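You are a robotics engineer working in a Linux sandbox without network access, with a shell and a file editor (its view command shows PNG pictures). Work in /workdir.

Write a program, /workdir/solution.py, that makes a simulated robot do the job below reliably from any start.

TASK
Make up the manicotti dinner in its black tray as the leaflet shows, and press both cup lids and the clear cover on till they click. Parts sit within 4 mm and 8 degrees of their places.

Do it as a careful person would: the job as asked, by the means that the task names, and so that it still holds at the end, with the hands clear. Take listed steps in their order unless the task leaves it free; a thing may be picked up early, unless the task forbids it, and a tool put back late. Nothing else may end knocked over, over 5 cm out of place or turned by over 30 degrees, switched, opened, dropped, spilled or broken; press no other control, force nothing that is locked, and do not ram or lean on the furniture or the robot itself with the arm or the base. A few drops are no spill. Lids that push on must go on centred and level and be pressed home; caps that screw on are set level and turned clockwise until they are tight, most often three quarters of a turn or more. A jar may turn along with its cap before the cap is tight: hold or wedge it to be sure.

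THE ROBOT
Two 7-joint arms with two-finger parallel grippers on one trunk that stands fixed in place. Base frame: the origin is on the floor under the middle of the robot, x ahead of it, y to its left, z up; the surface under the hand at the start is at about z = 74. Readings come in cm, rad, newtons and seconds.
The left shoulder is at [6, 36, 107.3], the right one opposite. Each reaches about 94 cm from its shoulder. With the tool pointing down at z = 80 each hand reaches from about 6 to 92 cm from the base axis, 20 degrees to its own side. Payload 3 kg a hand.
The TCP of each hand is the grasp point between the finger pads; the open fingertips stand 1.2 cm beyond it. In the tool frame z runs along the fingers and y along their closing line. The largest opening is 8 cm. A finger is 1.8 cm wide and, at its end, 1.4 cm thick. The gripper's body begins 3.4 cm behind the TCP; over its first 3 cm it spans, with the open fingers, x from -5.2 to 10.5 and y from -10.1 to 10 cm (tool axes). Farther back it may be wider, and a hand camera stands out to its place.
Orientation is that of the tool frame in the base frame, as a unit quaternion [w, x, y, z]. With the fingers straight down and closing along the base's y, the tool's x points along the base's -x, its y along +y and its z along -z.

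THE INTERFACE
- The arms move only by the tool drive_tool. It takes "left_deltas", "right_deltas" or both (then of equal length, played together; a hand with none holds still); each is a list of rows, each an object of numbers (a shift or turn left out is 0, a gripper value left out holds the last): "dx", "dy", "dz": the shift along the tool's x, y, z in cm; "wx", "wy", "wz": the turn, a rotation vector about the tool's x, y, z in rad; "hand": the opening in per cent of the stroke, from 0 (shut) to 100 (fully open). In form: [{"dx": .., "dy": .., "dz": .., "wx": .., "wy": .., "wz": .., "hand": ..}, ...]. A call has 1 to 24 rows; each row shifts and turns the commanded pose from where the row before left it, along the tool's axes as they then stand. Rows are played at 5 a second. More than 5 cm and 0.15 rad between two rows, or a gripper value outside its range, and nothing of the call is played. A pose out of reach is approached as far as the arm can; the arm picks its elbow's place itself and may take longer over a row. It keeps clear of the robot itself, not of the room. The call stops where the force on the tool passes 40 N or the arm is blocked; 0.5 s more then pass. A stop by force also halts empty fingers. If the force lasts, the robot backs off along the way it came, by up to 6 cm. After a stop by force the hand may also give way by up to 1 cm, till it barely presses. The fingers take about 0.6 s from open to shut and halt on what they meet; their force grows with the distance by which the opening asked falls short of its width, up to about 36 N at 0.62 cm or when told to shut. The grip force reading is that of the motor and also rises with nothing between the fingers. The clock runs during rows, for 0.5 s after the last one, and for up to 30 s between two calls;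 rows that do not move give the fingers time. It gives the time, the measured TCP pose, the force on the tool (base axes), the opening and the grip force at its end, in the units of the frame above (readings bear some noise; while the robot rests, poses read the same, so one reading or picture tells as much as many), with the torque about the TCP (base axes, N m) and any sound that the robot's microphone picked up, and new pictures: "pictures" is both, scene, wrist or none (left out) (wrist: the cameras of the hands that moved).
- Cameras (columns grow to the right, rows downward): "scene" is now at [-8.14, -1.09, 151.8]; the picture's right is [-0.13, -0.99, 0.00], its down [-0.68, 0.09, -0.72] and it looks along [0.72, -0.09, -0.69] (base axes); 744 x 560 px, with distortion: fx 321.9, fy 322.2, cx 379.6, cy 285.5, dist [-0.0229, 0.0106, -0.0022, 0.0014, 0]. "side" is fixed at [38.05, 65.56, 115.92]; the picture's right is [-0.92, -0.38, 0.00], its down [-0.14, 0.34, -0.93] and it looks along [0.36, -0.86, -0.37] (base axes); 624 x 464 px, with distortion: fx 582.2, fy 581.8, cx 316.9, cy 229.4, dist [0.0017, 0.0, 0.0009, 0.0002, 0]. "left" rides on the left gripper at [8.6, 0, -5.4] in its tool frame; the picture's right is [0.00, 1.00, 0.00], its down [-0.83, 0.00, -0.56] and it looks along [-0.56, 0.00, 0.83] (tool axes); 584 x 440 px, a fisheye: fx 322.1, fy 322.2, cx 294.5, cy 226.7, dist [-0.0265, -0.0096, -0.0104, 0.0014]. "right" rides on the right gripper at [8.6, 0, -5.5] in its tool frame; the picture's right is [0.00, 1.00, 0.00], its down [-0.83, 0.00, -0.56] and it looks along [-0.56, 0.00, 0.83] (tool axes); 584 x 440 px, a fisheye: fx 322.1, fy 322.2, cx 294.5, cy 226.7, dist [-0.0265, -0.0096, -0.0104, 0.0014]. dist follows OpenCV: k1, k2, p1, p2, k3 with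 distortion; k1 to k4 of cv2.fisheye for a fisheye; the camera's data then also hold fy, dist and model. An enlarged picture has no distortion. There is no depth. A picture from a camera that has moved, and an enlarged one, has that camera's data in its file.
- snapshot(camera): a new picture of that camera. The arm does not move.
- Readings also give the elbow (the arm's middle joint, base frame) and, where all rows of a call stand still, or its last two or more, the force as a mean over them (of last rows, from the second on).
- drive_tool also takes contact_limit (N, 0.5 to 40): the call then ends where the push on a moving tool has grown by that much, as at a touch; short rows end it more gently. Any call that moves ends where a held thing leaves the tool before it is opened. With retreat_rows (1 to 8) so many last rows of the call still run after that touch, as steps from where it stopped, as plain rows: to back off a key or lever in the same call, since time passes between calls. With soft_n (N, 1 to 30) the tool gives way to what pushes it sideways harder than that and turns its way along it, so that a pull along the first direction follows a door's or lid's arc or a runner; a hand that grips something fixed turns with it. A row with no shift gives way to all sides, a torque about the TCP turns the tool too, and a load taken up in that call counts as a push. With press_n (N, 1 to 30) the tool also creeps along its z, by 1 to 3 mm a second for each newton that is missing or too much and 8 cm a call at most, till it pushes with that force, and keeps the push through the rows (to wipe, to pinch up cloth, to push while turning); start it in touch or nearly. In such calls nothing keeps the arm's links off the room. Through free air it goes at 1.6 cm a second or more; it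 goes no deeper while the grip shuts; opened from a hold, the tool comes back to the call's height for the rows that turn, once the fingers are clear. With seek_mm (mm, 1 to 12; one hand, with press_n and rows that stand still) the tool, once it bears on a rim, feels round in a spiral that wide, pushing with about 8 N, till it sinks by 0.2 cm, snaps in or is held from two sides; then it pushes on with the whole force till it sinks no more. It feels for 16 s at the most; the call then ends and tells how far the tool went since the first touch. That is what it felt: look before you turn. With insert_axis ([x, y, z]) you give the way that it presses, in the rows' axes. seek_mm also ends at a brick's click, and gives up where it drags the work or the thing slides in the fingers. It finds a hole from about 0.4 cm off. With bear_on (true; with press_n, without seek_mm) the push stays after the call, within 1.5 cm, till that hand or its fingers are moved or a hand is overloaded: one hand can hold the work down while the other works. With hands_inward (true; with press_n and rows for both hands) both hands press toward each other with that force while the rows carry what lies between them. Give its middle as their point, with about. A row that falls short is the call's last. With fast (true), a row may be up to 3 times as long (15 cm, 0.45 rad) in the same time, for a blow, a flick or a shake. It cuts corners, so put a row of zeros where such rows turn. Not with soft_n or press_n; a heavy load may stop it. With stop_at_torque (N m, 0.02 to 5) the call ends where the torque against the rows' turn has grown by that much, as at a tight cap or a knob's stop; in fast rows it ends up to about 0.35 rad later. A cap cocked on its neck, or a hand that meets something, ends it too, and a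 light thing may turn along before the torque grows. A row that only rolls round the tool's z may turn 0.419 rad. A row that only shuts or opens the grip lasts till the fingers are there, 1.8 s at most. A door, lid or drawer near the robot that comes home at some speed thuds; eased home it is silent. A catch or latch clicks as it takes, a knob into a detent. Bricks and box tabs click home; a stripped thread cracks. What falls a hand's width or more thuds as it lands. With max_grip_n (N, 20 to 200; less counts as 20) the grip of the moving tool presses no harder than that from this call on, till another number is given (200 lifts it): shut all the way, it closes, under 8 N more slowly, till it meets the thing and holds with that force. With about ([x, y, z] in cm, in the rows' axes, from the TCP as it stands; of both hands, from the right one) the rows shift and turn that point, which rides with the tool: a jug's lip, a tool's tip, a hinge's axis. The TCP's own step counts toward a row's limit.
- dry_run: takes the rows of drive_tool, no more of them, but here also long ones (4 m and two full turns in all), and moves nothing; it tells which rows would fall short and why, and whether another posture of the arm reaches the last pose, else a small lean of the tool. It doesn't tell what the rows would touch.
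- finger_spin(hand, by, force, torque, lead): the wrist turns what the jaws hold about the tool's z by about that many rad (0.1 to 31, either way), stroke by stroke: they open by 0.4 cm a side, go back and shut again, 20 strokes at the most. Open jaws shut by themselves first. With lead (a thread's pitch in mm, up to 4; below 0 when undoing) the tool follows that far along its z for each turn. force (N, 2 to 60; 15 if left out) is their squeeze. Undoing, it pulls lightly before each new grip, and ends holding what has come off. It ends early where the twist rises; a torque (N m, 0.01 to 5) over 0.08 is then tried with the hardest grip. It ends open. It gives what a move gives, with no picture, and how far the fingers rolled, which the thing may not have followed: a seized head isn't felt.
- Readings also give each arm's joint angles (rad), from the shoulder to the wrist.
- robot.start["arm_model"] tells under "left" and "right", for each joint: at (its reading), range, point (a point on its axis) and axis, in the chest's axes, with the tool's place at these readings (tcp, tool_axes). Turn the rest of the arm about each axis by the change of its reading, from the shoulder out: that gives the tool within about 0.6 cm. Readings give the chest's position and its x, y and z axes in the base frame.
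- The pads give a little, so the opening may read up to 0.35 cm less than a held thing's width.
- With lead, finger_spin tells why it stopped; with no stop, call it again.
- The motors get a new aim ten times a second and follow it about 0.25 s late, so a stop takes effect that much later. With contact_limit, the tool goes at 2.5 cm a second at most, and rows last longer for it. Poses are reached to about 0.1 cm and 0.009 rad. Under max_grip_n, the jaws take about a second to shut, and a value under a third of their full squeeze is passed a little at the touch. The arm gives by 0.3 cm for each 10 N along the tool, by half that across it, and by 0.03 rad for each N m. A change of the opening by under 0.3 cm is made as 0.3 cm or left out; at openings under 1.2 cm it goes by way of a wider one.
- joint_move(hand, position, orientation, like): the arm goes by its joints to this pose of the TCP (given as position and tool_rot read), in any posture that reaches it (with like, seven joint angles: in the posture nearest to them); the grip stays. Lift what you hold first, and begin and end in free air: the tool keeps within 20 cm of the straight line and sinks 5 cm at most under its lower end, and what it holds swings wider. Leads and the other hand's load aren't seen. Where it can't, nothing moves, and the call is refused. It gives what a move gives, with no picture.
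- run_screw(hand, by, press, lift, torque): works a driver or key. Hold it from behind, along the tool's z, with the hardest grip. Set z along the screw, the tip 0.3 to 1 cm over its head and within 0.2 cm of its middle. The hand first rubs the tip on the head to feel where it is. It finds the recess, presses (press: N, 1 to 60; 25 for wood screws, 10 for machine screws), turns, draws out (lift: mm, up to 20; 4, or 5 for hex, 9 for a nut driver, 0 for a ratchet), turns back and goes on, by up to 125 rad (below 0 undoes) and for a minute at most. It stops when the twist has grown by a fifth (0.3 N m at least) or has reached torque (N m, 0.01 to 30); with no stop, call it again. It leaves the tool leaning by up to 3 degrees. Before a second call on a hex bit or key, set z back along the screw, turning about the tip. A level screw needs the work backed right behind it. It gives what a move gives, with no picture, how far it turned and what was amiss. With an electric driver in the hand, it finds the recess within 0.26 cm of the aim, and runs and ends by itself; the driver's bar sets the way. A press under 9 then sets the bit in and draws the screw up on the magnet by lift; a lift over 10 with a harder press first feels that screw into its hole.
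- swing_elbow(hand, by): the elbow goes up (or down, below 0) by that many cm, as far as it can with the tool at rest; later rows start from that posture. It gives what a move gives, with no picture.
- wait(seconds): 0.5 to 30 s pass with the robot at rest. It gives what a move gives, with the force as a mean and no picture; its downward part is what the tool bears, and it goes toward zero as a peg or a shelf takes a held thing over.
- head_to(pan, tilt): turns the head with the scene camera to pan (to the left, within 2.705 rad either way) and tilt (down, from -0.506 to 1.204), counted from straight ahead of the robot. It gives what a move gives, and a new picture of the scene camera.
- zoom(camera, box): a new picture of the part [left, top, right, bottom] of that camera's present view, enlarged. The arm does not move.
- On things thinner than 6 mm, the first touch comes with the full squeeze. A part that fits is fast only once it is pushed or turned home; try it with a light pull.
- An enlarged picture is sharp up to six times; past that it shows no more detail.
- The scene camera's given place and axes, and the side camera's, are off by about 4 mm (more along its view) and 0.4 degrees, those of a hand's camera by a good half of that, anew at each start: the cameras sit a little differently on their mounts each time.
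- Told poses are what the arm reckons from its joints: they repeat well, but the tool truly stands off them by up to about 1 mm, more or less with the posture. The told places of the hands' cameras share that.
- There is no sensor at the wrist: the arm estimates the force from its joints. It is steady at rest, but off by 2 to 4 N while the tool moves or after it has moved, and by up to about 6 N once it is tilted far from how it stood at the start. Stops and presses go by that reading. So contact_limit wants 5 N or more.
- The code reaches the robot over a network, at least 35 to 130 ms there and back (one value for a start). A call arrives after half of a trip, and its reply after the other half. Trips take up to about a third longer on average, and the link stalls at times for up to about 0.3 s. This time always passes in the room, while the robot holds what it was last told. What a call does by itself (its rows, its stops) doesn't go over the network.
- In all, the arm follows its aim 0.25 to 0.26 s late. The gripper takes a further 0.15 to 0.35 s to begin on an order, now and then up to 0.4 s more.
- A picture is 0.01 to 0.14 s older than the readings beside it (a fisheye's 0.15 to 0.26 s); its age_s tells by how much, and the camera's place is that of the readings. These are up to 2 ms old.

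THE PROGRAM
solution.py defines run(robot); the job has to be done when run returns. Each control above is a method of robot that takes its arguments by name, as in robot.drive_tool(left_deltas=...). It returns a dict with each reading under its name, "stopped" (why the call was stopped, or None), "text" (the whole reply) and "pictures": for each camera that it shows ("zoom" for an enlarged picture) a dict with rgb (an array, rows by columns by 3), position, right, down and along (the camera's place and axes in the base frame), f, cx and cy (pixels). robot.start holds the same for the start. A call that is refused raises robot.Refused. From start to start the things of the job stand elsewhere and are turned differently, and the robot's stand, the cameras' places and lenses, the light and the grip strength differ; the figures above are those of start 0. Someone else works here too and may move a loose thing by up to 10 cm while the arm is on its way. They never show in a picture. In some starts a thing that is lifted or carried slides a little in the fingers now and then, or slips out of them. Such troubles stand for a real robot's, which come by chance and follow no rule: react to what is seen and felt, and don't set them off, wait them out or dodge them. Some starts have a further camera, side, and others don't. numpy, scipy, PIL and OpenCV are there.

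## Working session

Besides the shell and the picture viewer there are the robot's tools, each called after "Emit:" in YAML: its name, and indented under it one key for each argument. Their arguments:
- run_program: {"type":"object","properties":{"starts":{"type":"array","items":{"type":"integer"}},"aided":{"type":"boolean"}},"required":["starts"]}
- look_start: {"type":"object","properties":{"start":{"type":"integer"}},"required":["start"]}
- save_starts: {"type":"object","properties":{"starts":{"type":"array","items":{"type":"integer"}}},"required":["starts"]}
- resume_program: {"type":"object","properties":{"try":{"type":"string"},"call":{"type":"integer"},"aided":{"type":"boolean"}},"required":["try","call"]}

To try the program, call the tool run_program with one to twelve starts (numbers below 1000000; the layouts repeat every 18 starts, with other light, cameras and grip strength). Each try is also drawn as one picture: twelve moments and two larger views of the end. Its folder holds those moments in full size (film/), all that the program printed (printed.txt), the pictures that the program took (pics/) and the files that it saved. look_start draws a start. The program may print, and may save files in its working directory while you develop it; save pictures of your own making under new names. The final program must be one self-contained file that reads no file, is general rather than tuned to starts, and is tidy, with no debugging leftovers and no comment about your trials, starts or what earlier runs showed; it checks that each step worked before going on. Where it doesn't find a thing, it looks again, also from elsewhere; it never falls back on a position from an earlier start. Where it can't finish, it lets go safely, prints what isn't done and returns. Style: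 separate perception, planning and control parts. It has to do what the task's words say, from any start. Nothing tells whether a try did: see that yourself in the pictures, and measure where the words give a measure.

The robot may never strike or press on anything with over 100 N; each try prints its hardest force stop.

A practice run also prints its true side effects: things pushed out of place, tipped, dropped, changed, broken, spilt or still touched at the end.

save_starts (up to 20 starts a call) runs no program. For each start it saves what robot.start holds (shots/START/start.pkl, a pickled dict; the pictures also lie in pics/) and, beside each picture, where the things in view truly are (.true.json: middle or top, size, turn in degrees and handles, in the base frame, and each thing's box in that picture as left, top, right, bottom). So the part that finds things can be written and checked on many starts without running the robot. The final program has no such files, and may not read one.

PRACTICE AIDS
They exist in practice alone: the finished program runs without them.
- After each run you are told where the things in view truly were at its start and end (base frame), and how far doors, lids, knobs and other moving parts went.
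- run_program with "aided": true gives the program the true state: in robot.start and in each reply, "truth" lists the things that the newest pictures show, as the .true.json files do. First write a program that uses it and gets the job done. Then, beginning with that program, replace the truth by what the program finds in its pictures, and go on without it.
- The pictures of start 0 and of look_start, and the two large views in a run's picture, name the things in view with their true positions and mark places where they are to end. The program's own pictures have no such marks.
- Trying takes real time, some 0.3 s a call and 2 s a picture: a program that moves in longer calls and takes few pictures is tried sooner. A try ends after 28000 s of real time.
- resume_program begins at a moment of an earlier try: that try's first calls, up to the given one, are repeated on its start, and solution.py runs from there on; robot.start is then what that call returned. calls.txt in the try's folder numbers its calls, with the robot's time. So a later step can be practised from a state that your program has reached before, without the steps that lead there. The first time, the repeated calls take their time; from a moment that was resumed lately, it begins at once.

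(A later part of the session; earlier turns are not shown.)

```bash
cd /workdir && for s in 41 43 44 47; do echo == $s; sed -n '/MOVE pesto/,$p' runs/030_start$s/out.txt | grep -i "pesto\|DROP" | head -11 | cut -c1-185; done
```

```text
== 41
[353 567s] MOVE pesto cup right -> front cup pocket cost 0.1 | [67.2  12.44 78.78] yaw -0 pitch -0 room 2.00 reach 2.2 | [ 73.47 -23.53  78.  ] yaw 15 pitch -0 room 1.35 reach 11.5
[357 575s] DROP at row 13
[358 579s] PRINT pesto cup for the front cup pocket: the part slipped out of the fingers
[365 586s]   loose pesto cup [77.27 -8.86 78.53] ERR [13.17 -4.86  2.23] yaw 0.0 tilt 94.4/80 BIG
[374 607s]   STUDY 93 pesto cup q0.00 [77.27 -8.86 78.53] axis [-0.01  1.   -0.08] moved [0. 0. 0.] ERR [13.17 -4.86  2.23] yaw 0.0 tilt 94.4/80 BIG
[374 607s] PRINT pesto cup for the front cup pocket: it isn't where it was
[379 614s]   loose pesto cup [77.27 -8.81 78.5 ] ERR [13.17 -4.81  2.2 ] yaw 0.0 tilt 94.5/80 BIG
[388 633s]   STUDY 100 pesto cup q0.00 [77.27 -8.81 78.5 ] axis [-0.01  1.   -0.08] moved [0. 0. 0.] ERR [13.17 -4.81  2.2 ] yaw 0.0 tilt 94.5/80 BIG
[388 633s] PRINT pesto cup for the front cup pocket: it isn't where it was
[393 640s]   loose pesto cup [77.28 -8.86 78.54] ERR [13.18 -4.86  2.24] yaw 0.0 tilt 94.3/80 BIG
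[406 663s]   loose pesto cup [ 81.26 -17.41  77.9 ] ERR [ 17.16 -13.41   1.6 ] yaw 0.0 tilt 89.4/80 BIG
== 43
[327 528s] MOVE pesto cup right -> front cup pocket cost 0.1 | [60.91 14.77 78.78] yaw -0 pitch -0 room 2.00 reach 5.5 | [ 73.45 -23.49  78.02] yaw 15 pitch -0 room 1.40 reach 11.5
[331 535s] DROP at row 13
[332 539s] PRINT pesto cup for the front cup pocket: the part slipped out of the fingers
[339 547s]   loose pesto cup [55.35 -2.27 78.17] ERR [-2.35  0.13  2.37] yaw 0.0 tilt 92.2/180 BIG
[348 566s]   STUDY 83 pesto cup q0.00 [55.35 -2.27 78.17] axis [ 0.11  0.99 -0.04] moved [0. 0. 0.] ERR [-2.35  0.13  2.37] yaw 0.0 tilt 92.2/180 BIG
[348 566s] PRINT pesto cup for the front cup pocket: it isn't where it was
[353 573s]   loose pesto cup [55.09 -2.28 78.08] ERR [-2.61  0.12  2.28] yaw 0.0 tilt 92.2/180 BIG
[362 594s]   STUDY 90 pesto cup q0.00 [55.09 -2.28 78.08] axis [ 0.13  0.99 -0.04] moved [0. 0. 0.] ERR [-2.61  0.12  2.28] yaw 0.0 tilt 92.2/180 BIG
[362 594s] PRINT pesto cup for the front cup pocket: it isn't where it was
[367 602s]   loose pesto cup [55.11 -2.39 78.1 ] ERR [-2.59  0.01  2.3 ] yaw 0.0 tilt 94.3/180 BIG
[380 628s]   loose pesto cup [58.09 -4.57 78.47] ERR [ 0.39 -2.17  2.67] yaw 0.0 tilt 89.9/180 BIG
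== 44
[339 539s] MOVE pesto cup right -> front cup pocket cost 0.1 | [61.98 14.4  78.79] yaw -0 pitch -0 room 2.00 reach 5.0 | [ 73.47 -23.32  78.01] yaw 15 pitch 0 room 1.34 reach 11.5
[343 546s] DROP at row 15
[344 550s] PRINT pesto cup for the front cup pocket: the part slipped out of the fingers
[351 558s]   loose pesto cup [58.55 -0.34 75.8 ] ERR [-2.35  0.46 -0.5 ] yaw 0.0 tilt 0.0/80 BIG
[354 568s]   see close_in 91 pesto cup 11.0 0.47 [59.24 -0.42 75.24] 0 moved [ 0.69 -0.09 -0.56] ERR [-1.66  0.38 -1.06] yaw 0.0 tilt 10.6/80 BIG
[363 581s]   STUDY 94 pesto cup q0.00 [59.24 -0.42 75.24] axis [ 0.14 -0.11  0.98] moved [0. 0. 0.] ERR [-1.66  0.38 -1.06] yaw 0.0 tilt 10.6/80 BIG
[363 581s] PRINT pesto cup for the front cup pocket: it isn't where it was
[369 590s]   loose pesto cup [58.55 -0.33 75.8 ] ERR [-2.35  0.47 -0.5 ] yaw 0.0 tilt 0.0/80 BIG
[372 600s]   see close_in 99 pesto cup 11.0 0.56 [59.49 -0.42 75.04] 1 moved [ 0.93 -0.09 -0.76] ERR [-1.41  0.38 -1.26] yaw 0.0 tilt 11.8/80 BIG
[381 613s]   STUDY 102 pesto cup q0.00 [59.49 -0.42 75.04] axis [ 0.17 -0.12  0.98] moved [0. 0. 0.] ERR [-1.41  0.38 -1.26] yaw 0.0 tilt 11.8/80 BIG
[381 613s] PRINT pesto cup for the front cup pocket: it isn't where it was
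== 47
[357 592s] MOVE pesto cup right -> front cup pocket cost 0.1 | [63.29 12.28 78.77] yaw -0 pitch -0 room 2.00 reach 5.4 | [ 73.62 -23.55  77.98] yaw 15 pitch 0 room 1.39 reach 11.4
[361 601s] DROP at row 8
[362 604s] PRINT pesto cup for the front cup pocket: the part slipped out of the fingers
[369 612s]   loose pesto cup [ 79.96 -16.45  78.11] ERR [37.16  7.35 76.31] yaw 0.0 tilt 80.0/180 BIG
[378 631s]   STUDY 88 pesto cup q0.00 [ 79.96 -16.45  78.11] axis [ 0.07 -0.98  0.17] moved [0. 0. 0.] ERR [37.16  7.35 76.31] yaw 0.0 tilt 80.0/180 BIG
[378 631s] PRINT pesto cup for the front cup pocket: it isn't where it was
[383 638s]   loose pesto cup [77.39 -7.74 78.24] ERR [34.59 16.06 76.44] yaw 0.0 tilt 85.3/180 BIG
[392 658s]   STUDY 95 pesto cup q0.00 [77.39 -7.74 78.24] axis [ 0.03 -1.    0.08] moved [0. 0. 0.] ERR [34.59 16.06 76.44] yaw 0.0 tilt 85.3/180 BIG
[392 658s] PRINT pesto cup for the front cup pocket: it isn't where it was
[397 666s]   loose pesto cup [ 79.96 -16.45  78.11] ERR [37.16  7.35 76.31] yaw 0.0 tilt 80.0/180 BIG
[410 692s]   loose pesto cup [76.76 -3.53 78.39] ERR [33.96 20.27 76.59] yaw 0.0 tilt 98.8/180 BIG
```

```bash
cd /workdir && cat dev/build.sh && dev/build.sh && wc -l solution.py src/*.py && ls runs | tail -20 && ls dev && df -h /workdir /tmp | cat
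```

```text
#!/bin/sh
# usage: build.sh [extra files appended]
cd /workdir && cat src/[a-f]*.py "$@" > solution.py && python -c "import solution" && wc -l solution.py
1720 solution.py
  1720 solution.py
   111 src/a_geometry.py
   165 src/b_things.py
   416 src/c_vision.py
   328 src/d_world.py
   277 src/e_planning.py
   423 src/f_control.py
  3440 total
022_start23
022_start28
022_start35
022_start36
022_start39
023_start36
024_start28
025_start36
026_start28
027_start35
028_start35
029_start36
030_start40
030_start41
030_start42
030_start43
030_start44
030_start45
030_start46
030_start47
aided.py
base.py
build.sh
cam0.py
colours.pkl
colours.py
data.py
drops.py
exp_cup.py
hooks.py
lib.py
lib2.py
mkresume.py
mounts.pkl
reg_far.py
reg_head.py
reg_near.py
resume.py
sub.py
traycal.py
Filesystem      Size  Used Avail Use% Mounted on
/dev/vda        252G  1.9G   80G   3% /
/dev/vda        252G  1.9G   80G   3% /
```

```bash
cd /workdir && cat src/a_geometry.py src/b_things.py
```

```text
"""Make up the manicotti dinner in its tray and press the lids and the cover on.

Lengths are in cm and poses in the robot's base frame unless a name says otherwise.
The file has five parts: geometry, the things of the job, perception, planning and control.
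"""
import copy
import itertools
from dataclasses import dataclass

import cv2
import numpy as np
from scipy.spatial import ConvexHull, cKDTree
from scipy.spatial.transform import Rotation

# ======================================================================================
# Geometry
# ======================================================================================

X, Y, Z = np.eye(3)


def unit(v):
    return v / np.maximum(np.linalg.norm(v, axis=-1, keepdims=True), 1e-12)


def turn(axis, degrees):
    return Rotation.from_rotvec(np.radians(degrees) * axis).as_matrix()


def swing(start, end):
    """The shortest turn that brings one direction to another."""
    return turn(unit(np.cross(start, end)), angle_between(start, end))


def angle_between(a, b):
    return np.degrees(np.arccos(np.clip(a @ b, -1, 1)))


def ramp(value, zero, one):
    return np.clip((value - zero) / (one - zero), 0, 1)


class Pose:
    """A rigid frame: its origin p and its axes as the columns of R."""

    def __init__(self, p=(0, 0, 0), R=np.eye(3)):
        self.p = np.array(p, float)
        self.R = np.array(R, float)

    def __matmul__(self, other):
        return Pose(self.apply(other.p), self.R @ other.R)

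    def inverse(self):
        return Pose(-self.p @ self.R, self.R.T)

    def apply(self, points):
        return points @ self.R.T + self.p

    def shifted(self, by):
        return Pose(self.p + by, self.R)

    def nudged(self, change, axes=np.eye(3)):
        """Shifted by change[:3] and turned about its origin by change[3:], both along axes."""
        spin = Rotation.from_rotvec(axes @ change[3:]).as_matrix()
        return Pose(self.p + axes @ change[:3], spin @ self.R)

    def toward(self, other, share):
        """The pose that share of the way to another."""
        spin = Rotation.from_matrix(other.R @ self.R.T).as_rotvec()
        return self.nudged(share * np.append(other.p - self.p, spin))

    def gap(self, other):
        """The distance and the angle, in degrees, to another pose."""
        return np.linalg.norm(other.p - self.p), np.degrees(Rotation.from_matrix(other.R @ self.R.T).magnitude())

    @property
    def yaw(self):
        return np.degrees(np.arctan2(self.R[1, 0], self.R[0, 0]))


def circle(radius, count):
    angles = np.linspace(0, 2 * np.pi, count, endpoint=False)
    return radius * np.stack([np.cos(angles), np.sin(angles), np.zeros(count)], 1)


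def lathe(profile, count=48):
    """Points on a body turned about z from (height, radius) pairs."""
    return np.vstack([circle(radius, count) + height * Z for height, radius in profile])


def lattice(low, high, step):
    """Points that fill a box, its faces included."""
    axes = [np.linspace(a, b, int(np.ceil((b - a) / step)) + 1) for a, b in zip(low, high)]
    return np.stack(np.meshgrid(*axes, indexing="ij"), -1).reshape(-1, len(axes))


def slab(half, corner, *heights):
    """Points round a rectangle with rounded corners, at each of the heights."""
    arc = circle(corner, 16) @ turn(Z, 11.25).T
    return np.vstack([arc + np.sign(arc) * [half[0] - corner, half[1] - corner, 0] + z * Z for z in heights])


def rectangle(half_x, half_y, step, corner):
    """Points along the sides of a level rectangle, short of its corners, and their normals."""
    points, normals = [], []
    for normal, reach, span in ((X, half_x, half_y), (Y, half_y, half_x)):
        along = lattice([corner - span], [span - corner], step) * np.cross(Z, normal)
        for side in (normal, -normal):
            points.append(along + reach * side)
            normals.append(np.tile(side, (len(along), 1)))
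    return np.vstack(points), np.vstack(normals)


# ======================================================================================
# The things of the job and the robot
# ======================================================================================

TABLE_Z = 74.0
WORK_MIDDLE, WORK_HALF = np.array([74.0, -12.0, TABLE_Z]), np.array([24.0, 56.0])
BOARD_HALF, BOARD_THICKNESS = (16.0, 11.0), 1.2
BOARD_BODY = slab(BOARD_HALF, 0.3, 0, BOARD_THICKNESS)

# The tray's frame: origin on the table under its middle, x to its back, y to its left.
TRAY_HALF = (9.0, 13.75)
TRAY_WALL, TRAY_FLOOR, TRAY_DECK, TRAY_RIM = 0.25, 0.4, 1.2, 2.6
HOLDER_HALF, HOLDER_TOP = (10.6, 15.4), 0.9
TRAY_BODY = slab(TRAY_HALF, 0.5, HOLDER_TOP, TRAY_RIM)
SLOT_HALF, BALL_POCKET, CUP_POCKET = (5.125, 1.35), 1.56, 2.25
SLOTS = [np.array([2.6, 10.25 - 4.6 * i, 0]) for i in range(4)]
BALL_POCKETS = [np.array([-5.4, 9.45 - 6.1 * i, 0]) for i in range(3)]
CUP_POCKETS = [np.array([4.1, -9.45, 0]), np.array([-4.1, -9.45, 0])]
LEAFLET_ZONE = lattice([0, -22, 0], [10, 40, 0], 0.9) @ np.array([X + 1.2 * Z, Y, Z]) + 17.5 * X

# The cover's frame: origin in the middle of its lower edge, x along it toward the label.
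COVER_HALF, COVER_FLANGE, COVER_BAND = (14.24, 9.45), 0.92, 0.73
DOME_HALF, DOME_TOP = (13.0, 8.23), 3.62
LABEL = lattice([7.5, -7.7, DOME_TOP], [12.3, -3.5, DOME_TOP], 0.1)
HANDLE_TOP = 5.16
HANDLE = slab((3.56, 0.935), 0.35, 3.46, HANDLE_TOP)
SHELL = np.vstack([slab(COVER_HALF, 0.9, 0, COVER_FLANGE), slab(DOME_HALF, 0.7, DOME_TOP)])

# The other parts have their origin in their middle, z up and, if they are long, x along them.
ROLL_RADIUS, FILLING_RADIUS = 1.395, 1.145
SAUCE_RADIUS, SAUCE_TOP, CUP_TOP = 2.55, 1.6, 1.8
CUP_ON_SIDE = 81        # degrees that a cup leans when it lies on its wall
ALONG_X = turn(Y, 90).T


def leans_all_round(*angles):
    return tuple(turn(axis, angle) for angle in angles for axis in circle(1, 6 if angle < 30 else 10))


@dataclass(frozen=True, eq=False)
class Form:
    """The shape of a part and the way to hold it."""

    skin: np.ndarray        # points that span its convex surface
    body: np.ndarray        # points all over it, to keep clear of
    foot: float             # height of its origin over what it rests on
    width: float            # between the pads
    level_within: float     # a measured tilt below this many degrees is taken for none
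    sure_fit: float         # with less of its outline found, it may lie otherwise than it seems
    leans: tuple            # turns by which it may lean when it has fallen on something
    heights: tuple          # of the TCP over its origin in a grip, the safest first
    shifts: tuple = (0,)    # of the TCP from its middle toward the hand's camera
    spins: tuple = tuple(range(0, 360, 15))     # turns about the upright that leave it the same to the hand
    shut_to: float = 0.0    # the opening asked in a grip; a thin wall is only flexed a little
    squeeze: float = 200    # the most that the grip may press, in newtons


ROLL = Form(skin=lathe([(-5, ROLL_RADIUS), (5, ROLL_RADIUS)]) @ ALONG_X,
            body=lathe([(x, 1.35) for x in np.linspace(-5, 5, 17)], 20) @ ALONG_X,
            foot=1.35, width=2.7, level_within=2.2, sure_fit=0.68, leans=(turn(Y, 14), turn(Y, -14)),
            heights=(0.8, 1.3, 1.7), shifts=(0, 1.5, 2.5, 3.2, 3.6), spins=(0, 180))
BALL = Form(skin=lathe([(1.67 * np.sin(a), 1.76 * np.cos(a)) for a in np.linspace(-1.5, 1.5, 21)], 40),
            body=lathe([(1.7 * np.sin(a), 1.85 * np.cos(a)) for a in np.linspace(-1.5, 1.5, 11)], 20),
            foot=1.7, width=3.6, level_within=180, sure_fit=0.55, leans=(), heights=(0.45, 1.05, 1.5))
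CUP = Form(skin=lathe([(-1.8, 2.01), (1.8, 2.57)]),
           body=lathe([(-1.8, 2.05), (-0.6, 2.25), (0.6, 2.42), (1.8, 2.6), (1.8, 1.8), (1.8, 0.9)], 28),
           foot=1.8, width=5.1, level_within=4.5, sure_fit=0.6, leans=leans_all_round(22, 55, 90),
           heights=(1.8,), shut_to=4.7, squeeze=20)
DISC = Form(skin=lathe([(-0.46, 2.91), (0.47, 2.91)]),
            body=lathe([(-0.5, 2.9), (0.5, 2.9), (0.5, 2.0), (0.5, 1.0)], 32),
            foot=0.5, width=5.75, level_within=4.0, sure_fit=0.86, leans=leans_all_round(22, 50), heights=(0.92,))
DOME = Form(skin=SHELL,
            body=np.vstack([rectangle(*COVER_HALF, 0.7, 0)[0] + z * Z for z in (0, COVER_FLANGE)]
                           + [lattice([-13, -8.2, DOME_TOP], [13, 8.2, DOME_TOP], 0.8),
                              lattice([-3.5, -0.9, 5.3], [3.5, 0.9, 5.3], 0.6)]),
            foot=0.0, width=1.8, level_within=0.9, sure_fit=0.72,
            leans=(turn(X, 13), turn(X, -13), turn(Y, 8), turn(Y, -8)),
            heights=(5.2,), shifts=(0, 1, 2), spins=(0, 180))


@dataclass(frozen=True, eq=False)
class Kind:
    """A kind of part and how it looks."""

    name: str
    form: Form
    count: int
    tone: tuple           # weights of log red, green and blue that set it off from its surroundings
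    colour: tuple = ()    # middle and half range of its hue; ramps of its saturation and brightness

    def shade(self, fallen):
        """Its colour; a fallen cup shows its wall, which is paler than its sauce."""
        hue, (grey, vivid), bright = self.colour
        return (hue, (0.55 * grey, 0.55 * vivid), bright) if fallen and self.form is CUP else self.colour


CHEESE = Kind("cheese manicotti", ROLL, 2, (0.7, 0.5, -1), ((44, 18), (0.08, 0.25), (50, 110)))
SPINACH = Kind("spinach manicotti", ROLL, 2, (0.3, 0.7, -1), ((74, 24), (0.2, 0.45), (6, 16)))
MEATBALL = Kind("meatball", BALL, 3, (1.3, -1, -0.3), ((12, 16), (0.15, 0.4), (6, 16)))
MARINARA = Kind("marinara cup", CUP, 1, (1.3, 0.3, -1), ((24, 11), (0.35, 0.55), (50, 110)))
PESTO = Kind("pesto cup", CUP, 1, (0.5, 0.9, -1), ((74, 24), (0.3, 0.55), (10, 30)))
LID = Kind("cup lid", DISC, 2, (1, -0.7, -0.3), ((0, 8), (0.4, 0.6), (40, 90)))
COVER = Kind("clear cover", DOME, 1, (0.8, 0.7, 0.3))
KINDS = (COVER, LID, MARINARA, PESTO, SPINACH, CHEESE, MEATBALL)


@dataclass(eq=False)
class Part:
    kind: Kind
    pose: Pose

    @property
    def form(self):
        return self.kind.form


@dataclass(eq=False)
class Seat:
    """A place of the leaflet: what goes there, its pose in the tray's frame, what is in it."""

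    name: str
    kind: Kind
    local: Pose
    clicks: bool = False
    under: object = None  # the seat that this one lies on
    part: Part = None


def leaflet_seats():
    """The leaflet's places in the order of its steps."""
    def in_pocket(name, kind, middle):
        return Seat(name, kind, Pose(middle + (TRAY_FLOOR + kind.form.foot) * Z))

    rolls = [in_pocket(f"slot {i + 1}", (CHEESE, SPINACH)[i % 2], SLOTS[i]) for i in (3, 2, 1, 0)]
    balls = [in_pocket(f"round pocket {i + 1}", MEATBALL, BALL_POCKETS[i]) for i in (2, 1, 0)]
    cups = [in_pocket("front cup pocket", PESTO, CUP_POCKETS[1]),
            in_pocket("back cup pocket", MARINARA, CUP_POCKETS[0])]
    lids = [Seat(f"top of the {cup.kind.name}", LID, cup.local.shifted(1.75 * Z), True, cup) for cup in cups[::-1]]
    return rolls + balls + cups + lids + [Seat("tray's rim", COVER, Pose(2.05 * Z, turn(Z, -90)), True)]


SIDES = {"left": 1, "right": -1}
SHOULDER = {side: np.array([6.0, 36.0 * sign, 107.3]) for side, sign in SIDES.items()}
ARM_LENGTH, WRIST_OFFSET, WRIST_TO_TCP = 71.94, 8.8, 20.7
DOWN = np.diag([-1.0, 1.0, -1.0])
FULL_OPENING = 8.0

# A finger in the tool frame: z, and how far its two sides stand out from the pad's face.
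FINGER = [(1.2, 0.0, 1.4), (-0.1, 0.0, 1.4), (-1.6, 0.9, 3.1), (-3.4, 1.0, 3.5)]
FINGER_HALF_WIDTH = 0.9
PALM_Z = -3.4
HAND_BOXES = np.array([[[-3.3, -10.2, -14], [3.3, 10.2, PALM_Z]],
                       [[-5.2, -5.0, -14], [0.0, 5.0, PALM_Z - 1]],
                       [[0.0, -2.6, -14], [10.2, 2.6, -4.6]]])

HAND_UNDERSIDE = np.vstack([lattice(low * [1, 1, 0] + high[2] * Z, high, 1.2) for low, high in HAND_BOXES])


def hand_points(opening):
    """Points on the underside of the hand and of its fingers at that opening, in the tool's frame."""
    fingers = [[x, side * (opening / 2 + y), z] for side in (1, -1) for z, near, far in FINGER
               for y in (near, far) for x in (-FINGER_HALF_WIDTH, FINGER_HALF_WIDTH)]
    return np.vstack([fingers, HAND_UNDERSIDE])
```

Emit:
run_program:
  starts: [48,49,50,51]

```text
start 48: the program ran to its end; ended at 640 s after 426 calls; force stops 0; side effects: none; picture: runs/031_start48/film.png
truly, at the start (base frame, cm): frozen cheese manicotti middle [84.8, 29.6, 76.6], turned -78.0 degrees; frozen spinach manicotti middle [86.3, 19.3, 76.6], turned -85.0 degrees; frozen cheese manicotti middle [85.6, 24.4, 76.6], turned -79.0 degrees; frozen spinach manicotti middle [87.1, 14.1, 76.6], turned -83.0 degrees; frozen meatball middle [73.8, 26.9, 76.9], turned -81.0 degrees; frozen meatball middle [75.4, 20.3, 76.9], turned -31.0 degrees; frozen meatball middle [75.8, 13.5, 76.9], turned 19.0 degrees; marinara portion cup middle [65.8, 23.7, 77.0], turned -81.0 degrees; pesto portion cup middle [67.3, 14.2, 77.0], turned -81.0 degrees; portion cup lid middle [61.9, -9.6, 74.5], turned -76.0 degrees; portion cup lid middle [61.2, -18.2, 74.5], turned -105.0 degrees; dome cover middle [73.5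, -47.7, 76.6], turned 9.0 degrees; prep board middle [78.2, 20.7, 74.6], turned -81.0 degrees; dinner tray middle [77.6, -14.0, 75.3], turned -90.0 degrees
truly, at the end (base frame, cm): frozen cheese manicotti middle [80.3, -12.9, 75.8], turned -90.0 degrees; frozen spinach manicotti middle [80.2, -8.4, 75.8], turned -90.0 degrees; frozen cheese manicotti middle [80.4, -3.7, 75.8], turned -90.0 degrees; frozen spinach manicotti middle [80.2, -17.6, 75.8], turned -90.0 degrees; frozen meatball middle [72.3, -4.4, 76.1], turned -96.0 degrees; frozen meatball middle [72.3, -10.5, 76.1], turned -46.0 degrees; frozen meatball middle [72.3, -16.6, 76.1], turned 18.0 degrees; marinara portion cup middle [81.8, -23.4, 76.2], turned -88.0 degrees; pesto portion cup middle [73.6, -23.2, 76.2], turned -65.0 degrees; portion cup lid middle [73.6, -23.2, 77.9], turned -61.0 degrees; portion cup lid middle [81.8, -23.4, 77.9], turned -90.0 degrees; dome cover middle [77.7, -13.9, 78.6], turned -90.0 degrees
The dinner is made up; lids and cover clicked home.

start 49: the program ran to its end; ended at 622 s after 421 calls; force stops 0; side effects: none; picture: runs/031_start49/film.png
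truly, at the start (base frame, cm): frozen cheese manicotti middle [83.6, 24.0, 76.6], turned -98.0 degrees; frozen spinach manicotti middle [81.6, 13.8, 76.6], turned -105.0 degrees; frozen cheese manicotti middle [82.6, 18.9, 76.6], turned -99.0 degrees; frozen spinach manicotti middle [80.5, 8.7, 76.6], turned -103.0 degrees; frozen meatball middle [72.4, 25.3, 76.9], turned -101.0 degrees; frozen meatball middle [71.6, 18.5, 76.9], turned -51.0 degrees; frozen meatball middle [69.7, 12.0, 76.9], turned -1.0 degrees; marinara portion cup middle [63.8, 25.0, 77.0], turned -101.0 degrees; pesto portion cup middle [61.9, 15.6, 77.0], turned -101.0 degrees; portion cup lid middle [61.4, -17.5, 74.5], turned -86.0 degrees; portion cup lid middle [61.4, -29.2, 74.5], turned -83.0 degrees; dome cover middle [84.0, -42.6, 76.6], turned -11.0 degrees; prep board middle [74.4, 17.9, 74.6], turned -101.0 degrees; dinner tray middle [77.6, -14.0, 75.3], turned -90.0 degrees
truly, at the end (base frame, cm): frozen cheese manicotti middle [80.3, -13.0, 75.8], turned -90.0 degrees; frozen spinach manicotti middle [80.2, -8.5, 75.8], turned 91.0 degrees; frozen cheese manicotti middle [80.2, -3.9, 75.8], turned -90.0 degrees; frozen spinach manicotti middle [80.2, -17.6, 75.8], turned -90.0 degrees; frozen meatball middle [72.3, -4.6, 76.1], turned -116.0 degrees; frozen meatball middle [72.3, -10.7, 76.1], turned -51.0 degrees; frozen meatball middle [72.3, -16.8, 76.1], turned -16.0 degrees; marinara portion cup middle [81.9, -23.5, 76.2], turned -132.0 degrees; pesto portion cup middle [73.7, -23.5, 76.2], turned -87.0 degrees; portion cup lid middle [73.7, -23.5, 77.9], turned -72.0 degrees; portion cup lid middle [81.9, -23.5, 77.9], turned -68.0 degrees; dome cover middle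 [77.7, -14.1, 78.6], turned -90.0 degrees
clear cover for the tray's rim: the part slipped out of the fingers
clear cover for the tray's rim: the part slipped out of the fingers
The dinner is made up; lids and cover clicked home.

start 50: the program ran to its end; ended at 525 s after 353 calls; force stops 0; side effects: none; picture: runs/031_start50/film.png
truly, at the start (base frame, cm): frozen cheese manicotti middle [80.0, 21.8, 76.6], turned -86.0 degrees; frozen spinach manicotti middle [80.2, 11.4, 76.6], turned -93.0 degrees; frozen cheese manicotti middle [80.1, 16.6, 76.6], turned -87.0 degrees; frozen spinach manicotti middle [80.3, 6.2, 76.6], turned -91.0 degrees; frozen meatball middle [68.7, 20.5, 76.9], turned -89.0 degrees; frozen meatball middle [69.4, 13.7, 76.9], turned -39.0 degrees; frozen meatball middle [69.0, 6.9, 76.9], turned 11.0 degrees; marinara portion cup middle [60.4, 18.3, 77.0], turned -89.0 degrees; pesto portion cup middle [60.7, 8.7, 77.0], turned -89.0 degrees; portion cup lid middle [60.3, -17.7, 74.5], turned -81.0 degrees; portion cup lid middle [61.9, -27.4, 74.5], turned -94.0 degrees; dome cover middle [72.8, -48.1, 76.6], turned -11.0 degrees; prep board middle [72.3, 13.8, 74.6], turned -89.0 degrees; dinner tray middle [77.6, -14.0, 75.3], turned -90.0 degrees
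truly, at the end (base frame, cm): frozen cheese manicotti middle [80.2, -3.7, 75.8], turned -90.0 degrees; frozen spinach manicotti middle [80.2, -8.2, 75.8], turned -90.0 degrees; frozen cheese manicotti middle [80.2, -12.9, 75.8], turned -90.0 degrees; frozen spinach manicotti middle [80.2, -17.5, 75.8], turned -90.0 degrees; frozen meatball middle [72.3, -4.4, 76.1], turned -119.0 degrees; frozen meatball middle [72.2, -10.6, 76.2], turned -36.0 degrees; frozen meatball middle [72.3, -16.6, 76.1], turned 27.0 degrees; marinara portion cup middle [81.8, -23.4, 76.2], turned -89.0 degrees; pesto portion cup middle [73.6, -23.3, 76.2], turned -72.0 degrees; portion cup lid middle [73.6, -23.3, 77.9], turned -65.0 degrees; portion cup lid middle [81.8, -23.4, 77.9], turned -79.0 degrees; dome cover middle [77.7, -13.9, 78.6], turned -90.0 degrees
The dinner is made up; lids and cover clicked home.

start 51: the program ran to its end; ended at 695 s after 436 calls; force stops 0; side effects: none; picture: runs/031_start51/film.png
truly, at the start (base frame, cm): frozen cheese manicotti middle [84.6, 28.6, 76.6], turned -74.0 degrees; frozen spinach manicotti middle [86.9, 18.5, 76.6], turned -81.0 degrees; frozen cheese manicotti middle [85.8, 23.6, 76.6], turned -75.0 degrees; frozen spinach manicotti middle [88.1, 13.4, 76.6], turned -79.0 degrees; frozen meatball middle [73.8, 25.2, 76.9], turned -77.0 degrees; frozen meatball middle [75.9, 18.7, 76.9], turned -27.0 degrees; frozen meatball middle [76.8, 11.9, 76.9], turned 23.0 degrees; marinara portion cup middle [66.2, 21.4, 77.0], turned -77.0 degrees; pesto portion cup middle [68.3, 12.0, 77.0], turned -77.0 degrees; portion cup lid middle [61.3, -8.9, 74.5], turned -67.0 degrees; portion cup lid middle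 [62.9, -28.0, 74.5], turned -90.0 degrees; dome cover middle [83.4, -45.9, 76.6], turned 5.0 degrees; dinner tray middle [77.6, -14.0, 75.3], turned -90.0 degrees; prep board middle [78.8, 19.3, 74.6], turned -77.0 degrees
truly, at the end (base frame, cm): frozen cheese manicotti middle [80.2, -12.9, 75.8], turned -90.0 degrees; frozen spinach manicotti middle [80.2, -8.2, 75.8], turned -90.0 degrees; frozen cheese manicotti middle [80.4, -3.7, 75.8], turned -90.0 degrees; frozen spinach manicotti middle [80.2, -17.6, 75.8], turned -90.0 degrees; frozen meatball middle [72.3, -4.5, 76.1], turned -108.0 degrees; frozen meatball middle [72.3, -10.6, 76.1], turned -12.0 degrees; frozen meatball middle [72.3, -16.7, 76.1], turned 23.0 degrees; marinara portion cup middle [81.8, -23.3, 76.2], turned -77.0 degrees; pesto portion cup middle [73.7, -23.4, 76.2], turned -62.0 degrees; portion cup lid middle [73.7, -23.4, 77.9], turned -51.0 degrees; portion cup lid middle [81.8, -23.3, 77.9], turned -75.0 degrees; dome cover middle [77.7, -14.0, 78.6], turned -90.0 degrees
marinara cup for the back cup pocket: it isn't where it was
The dinner is made up; lids and cover clicked home.
```

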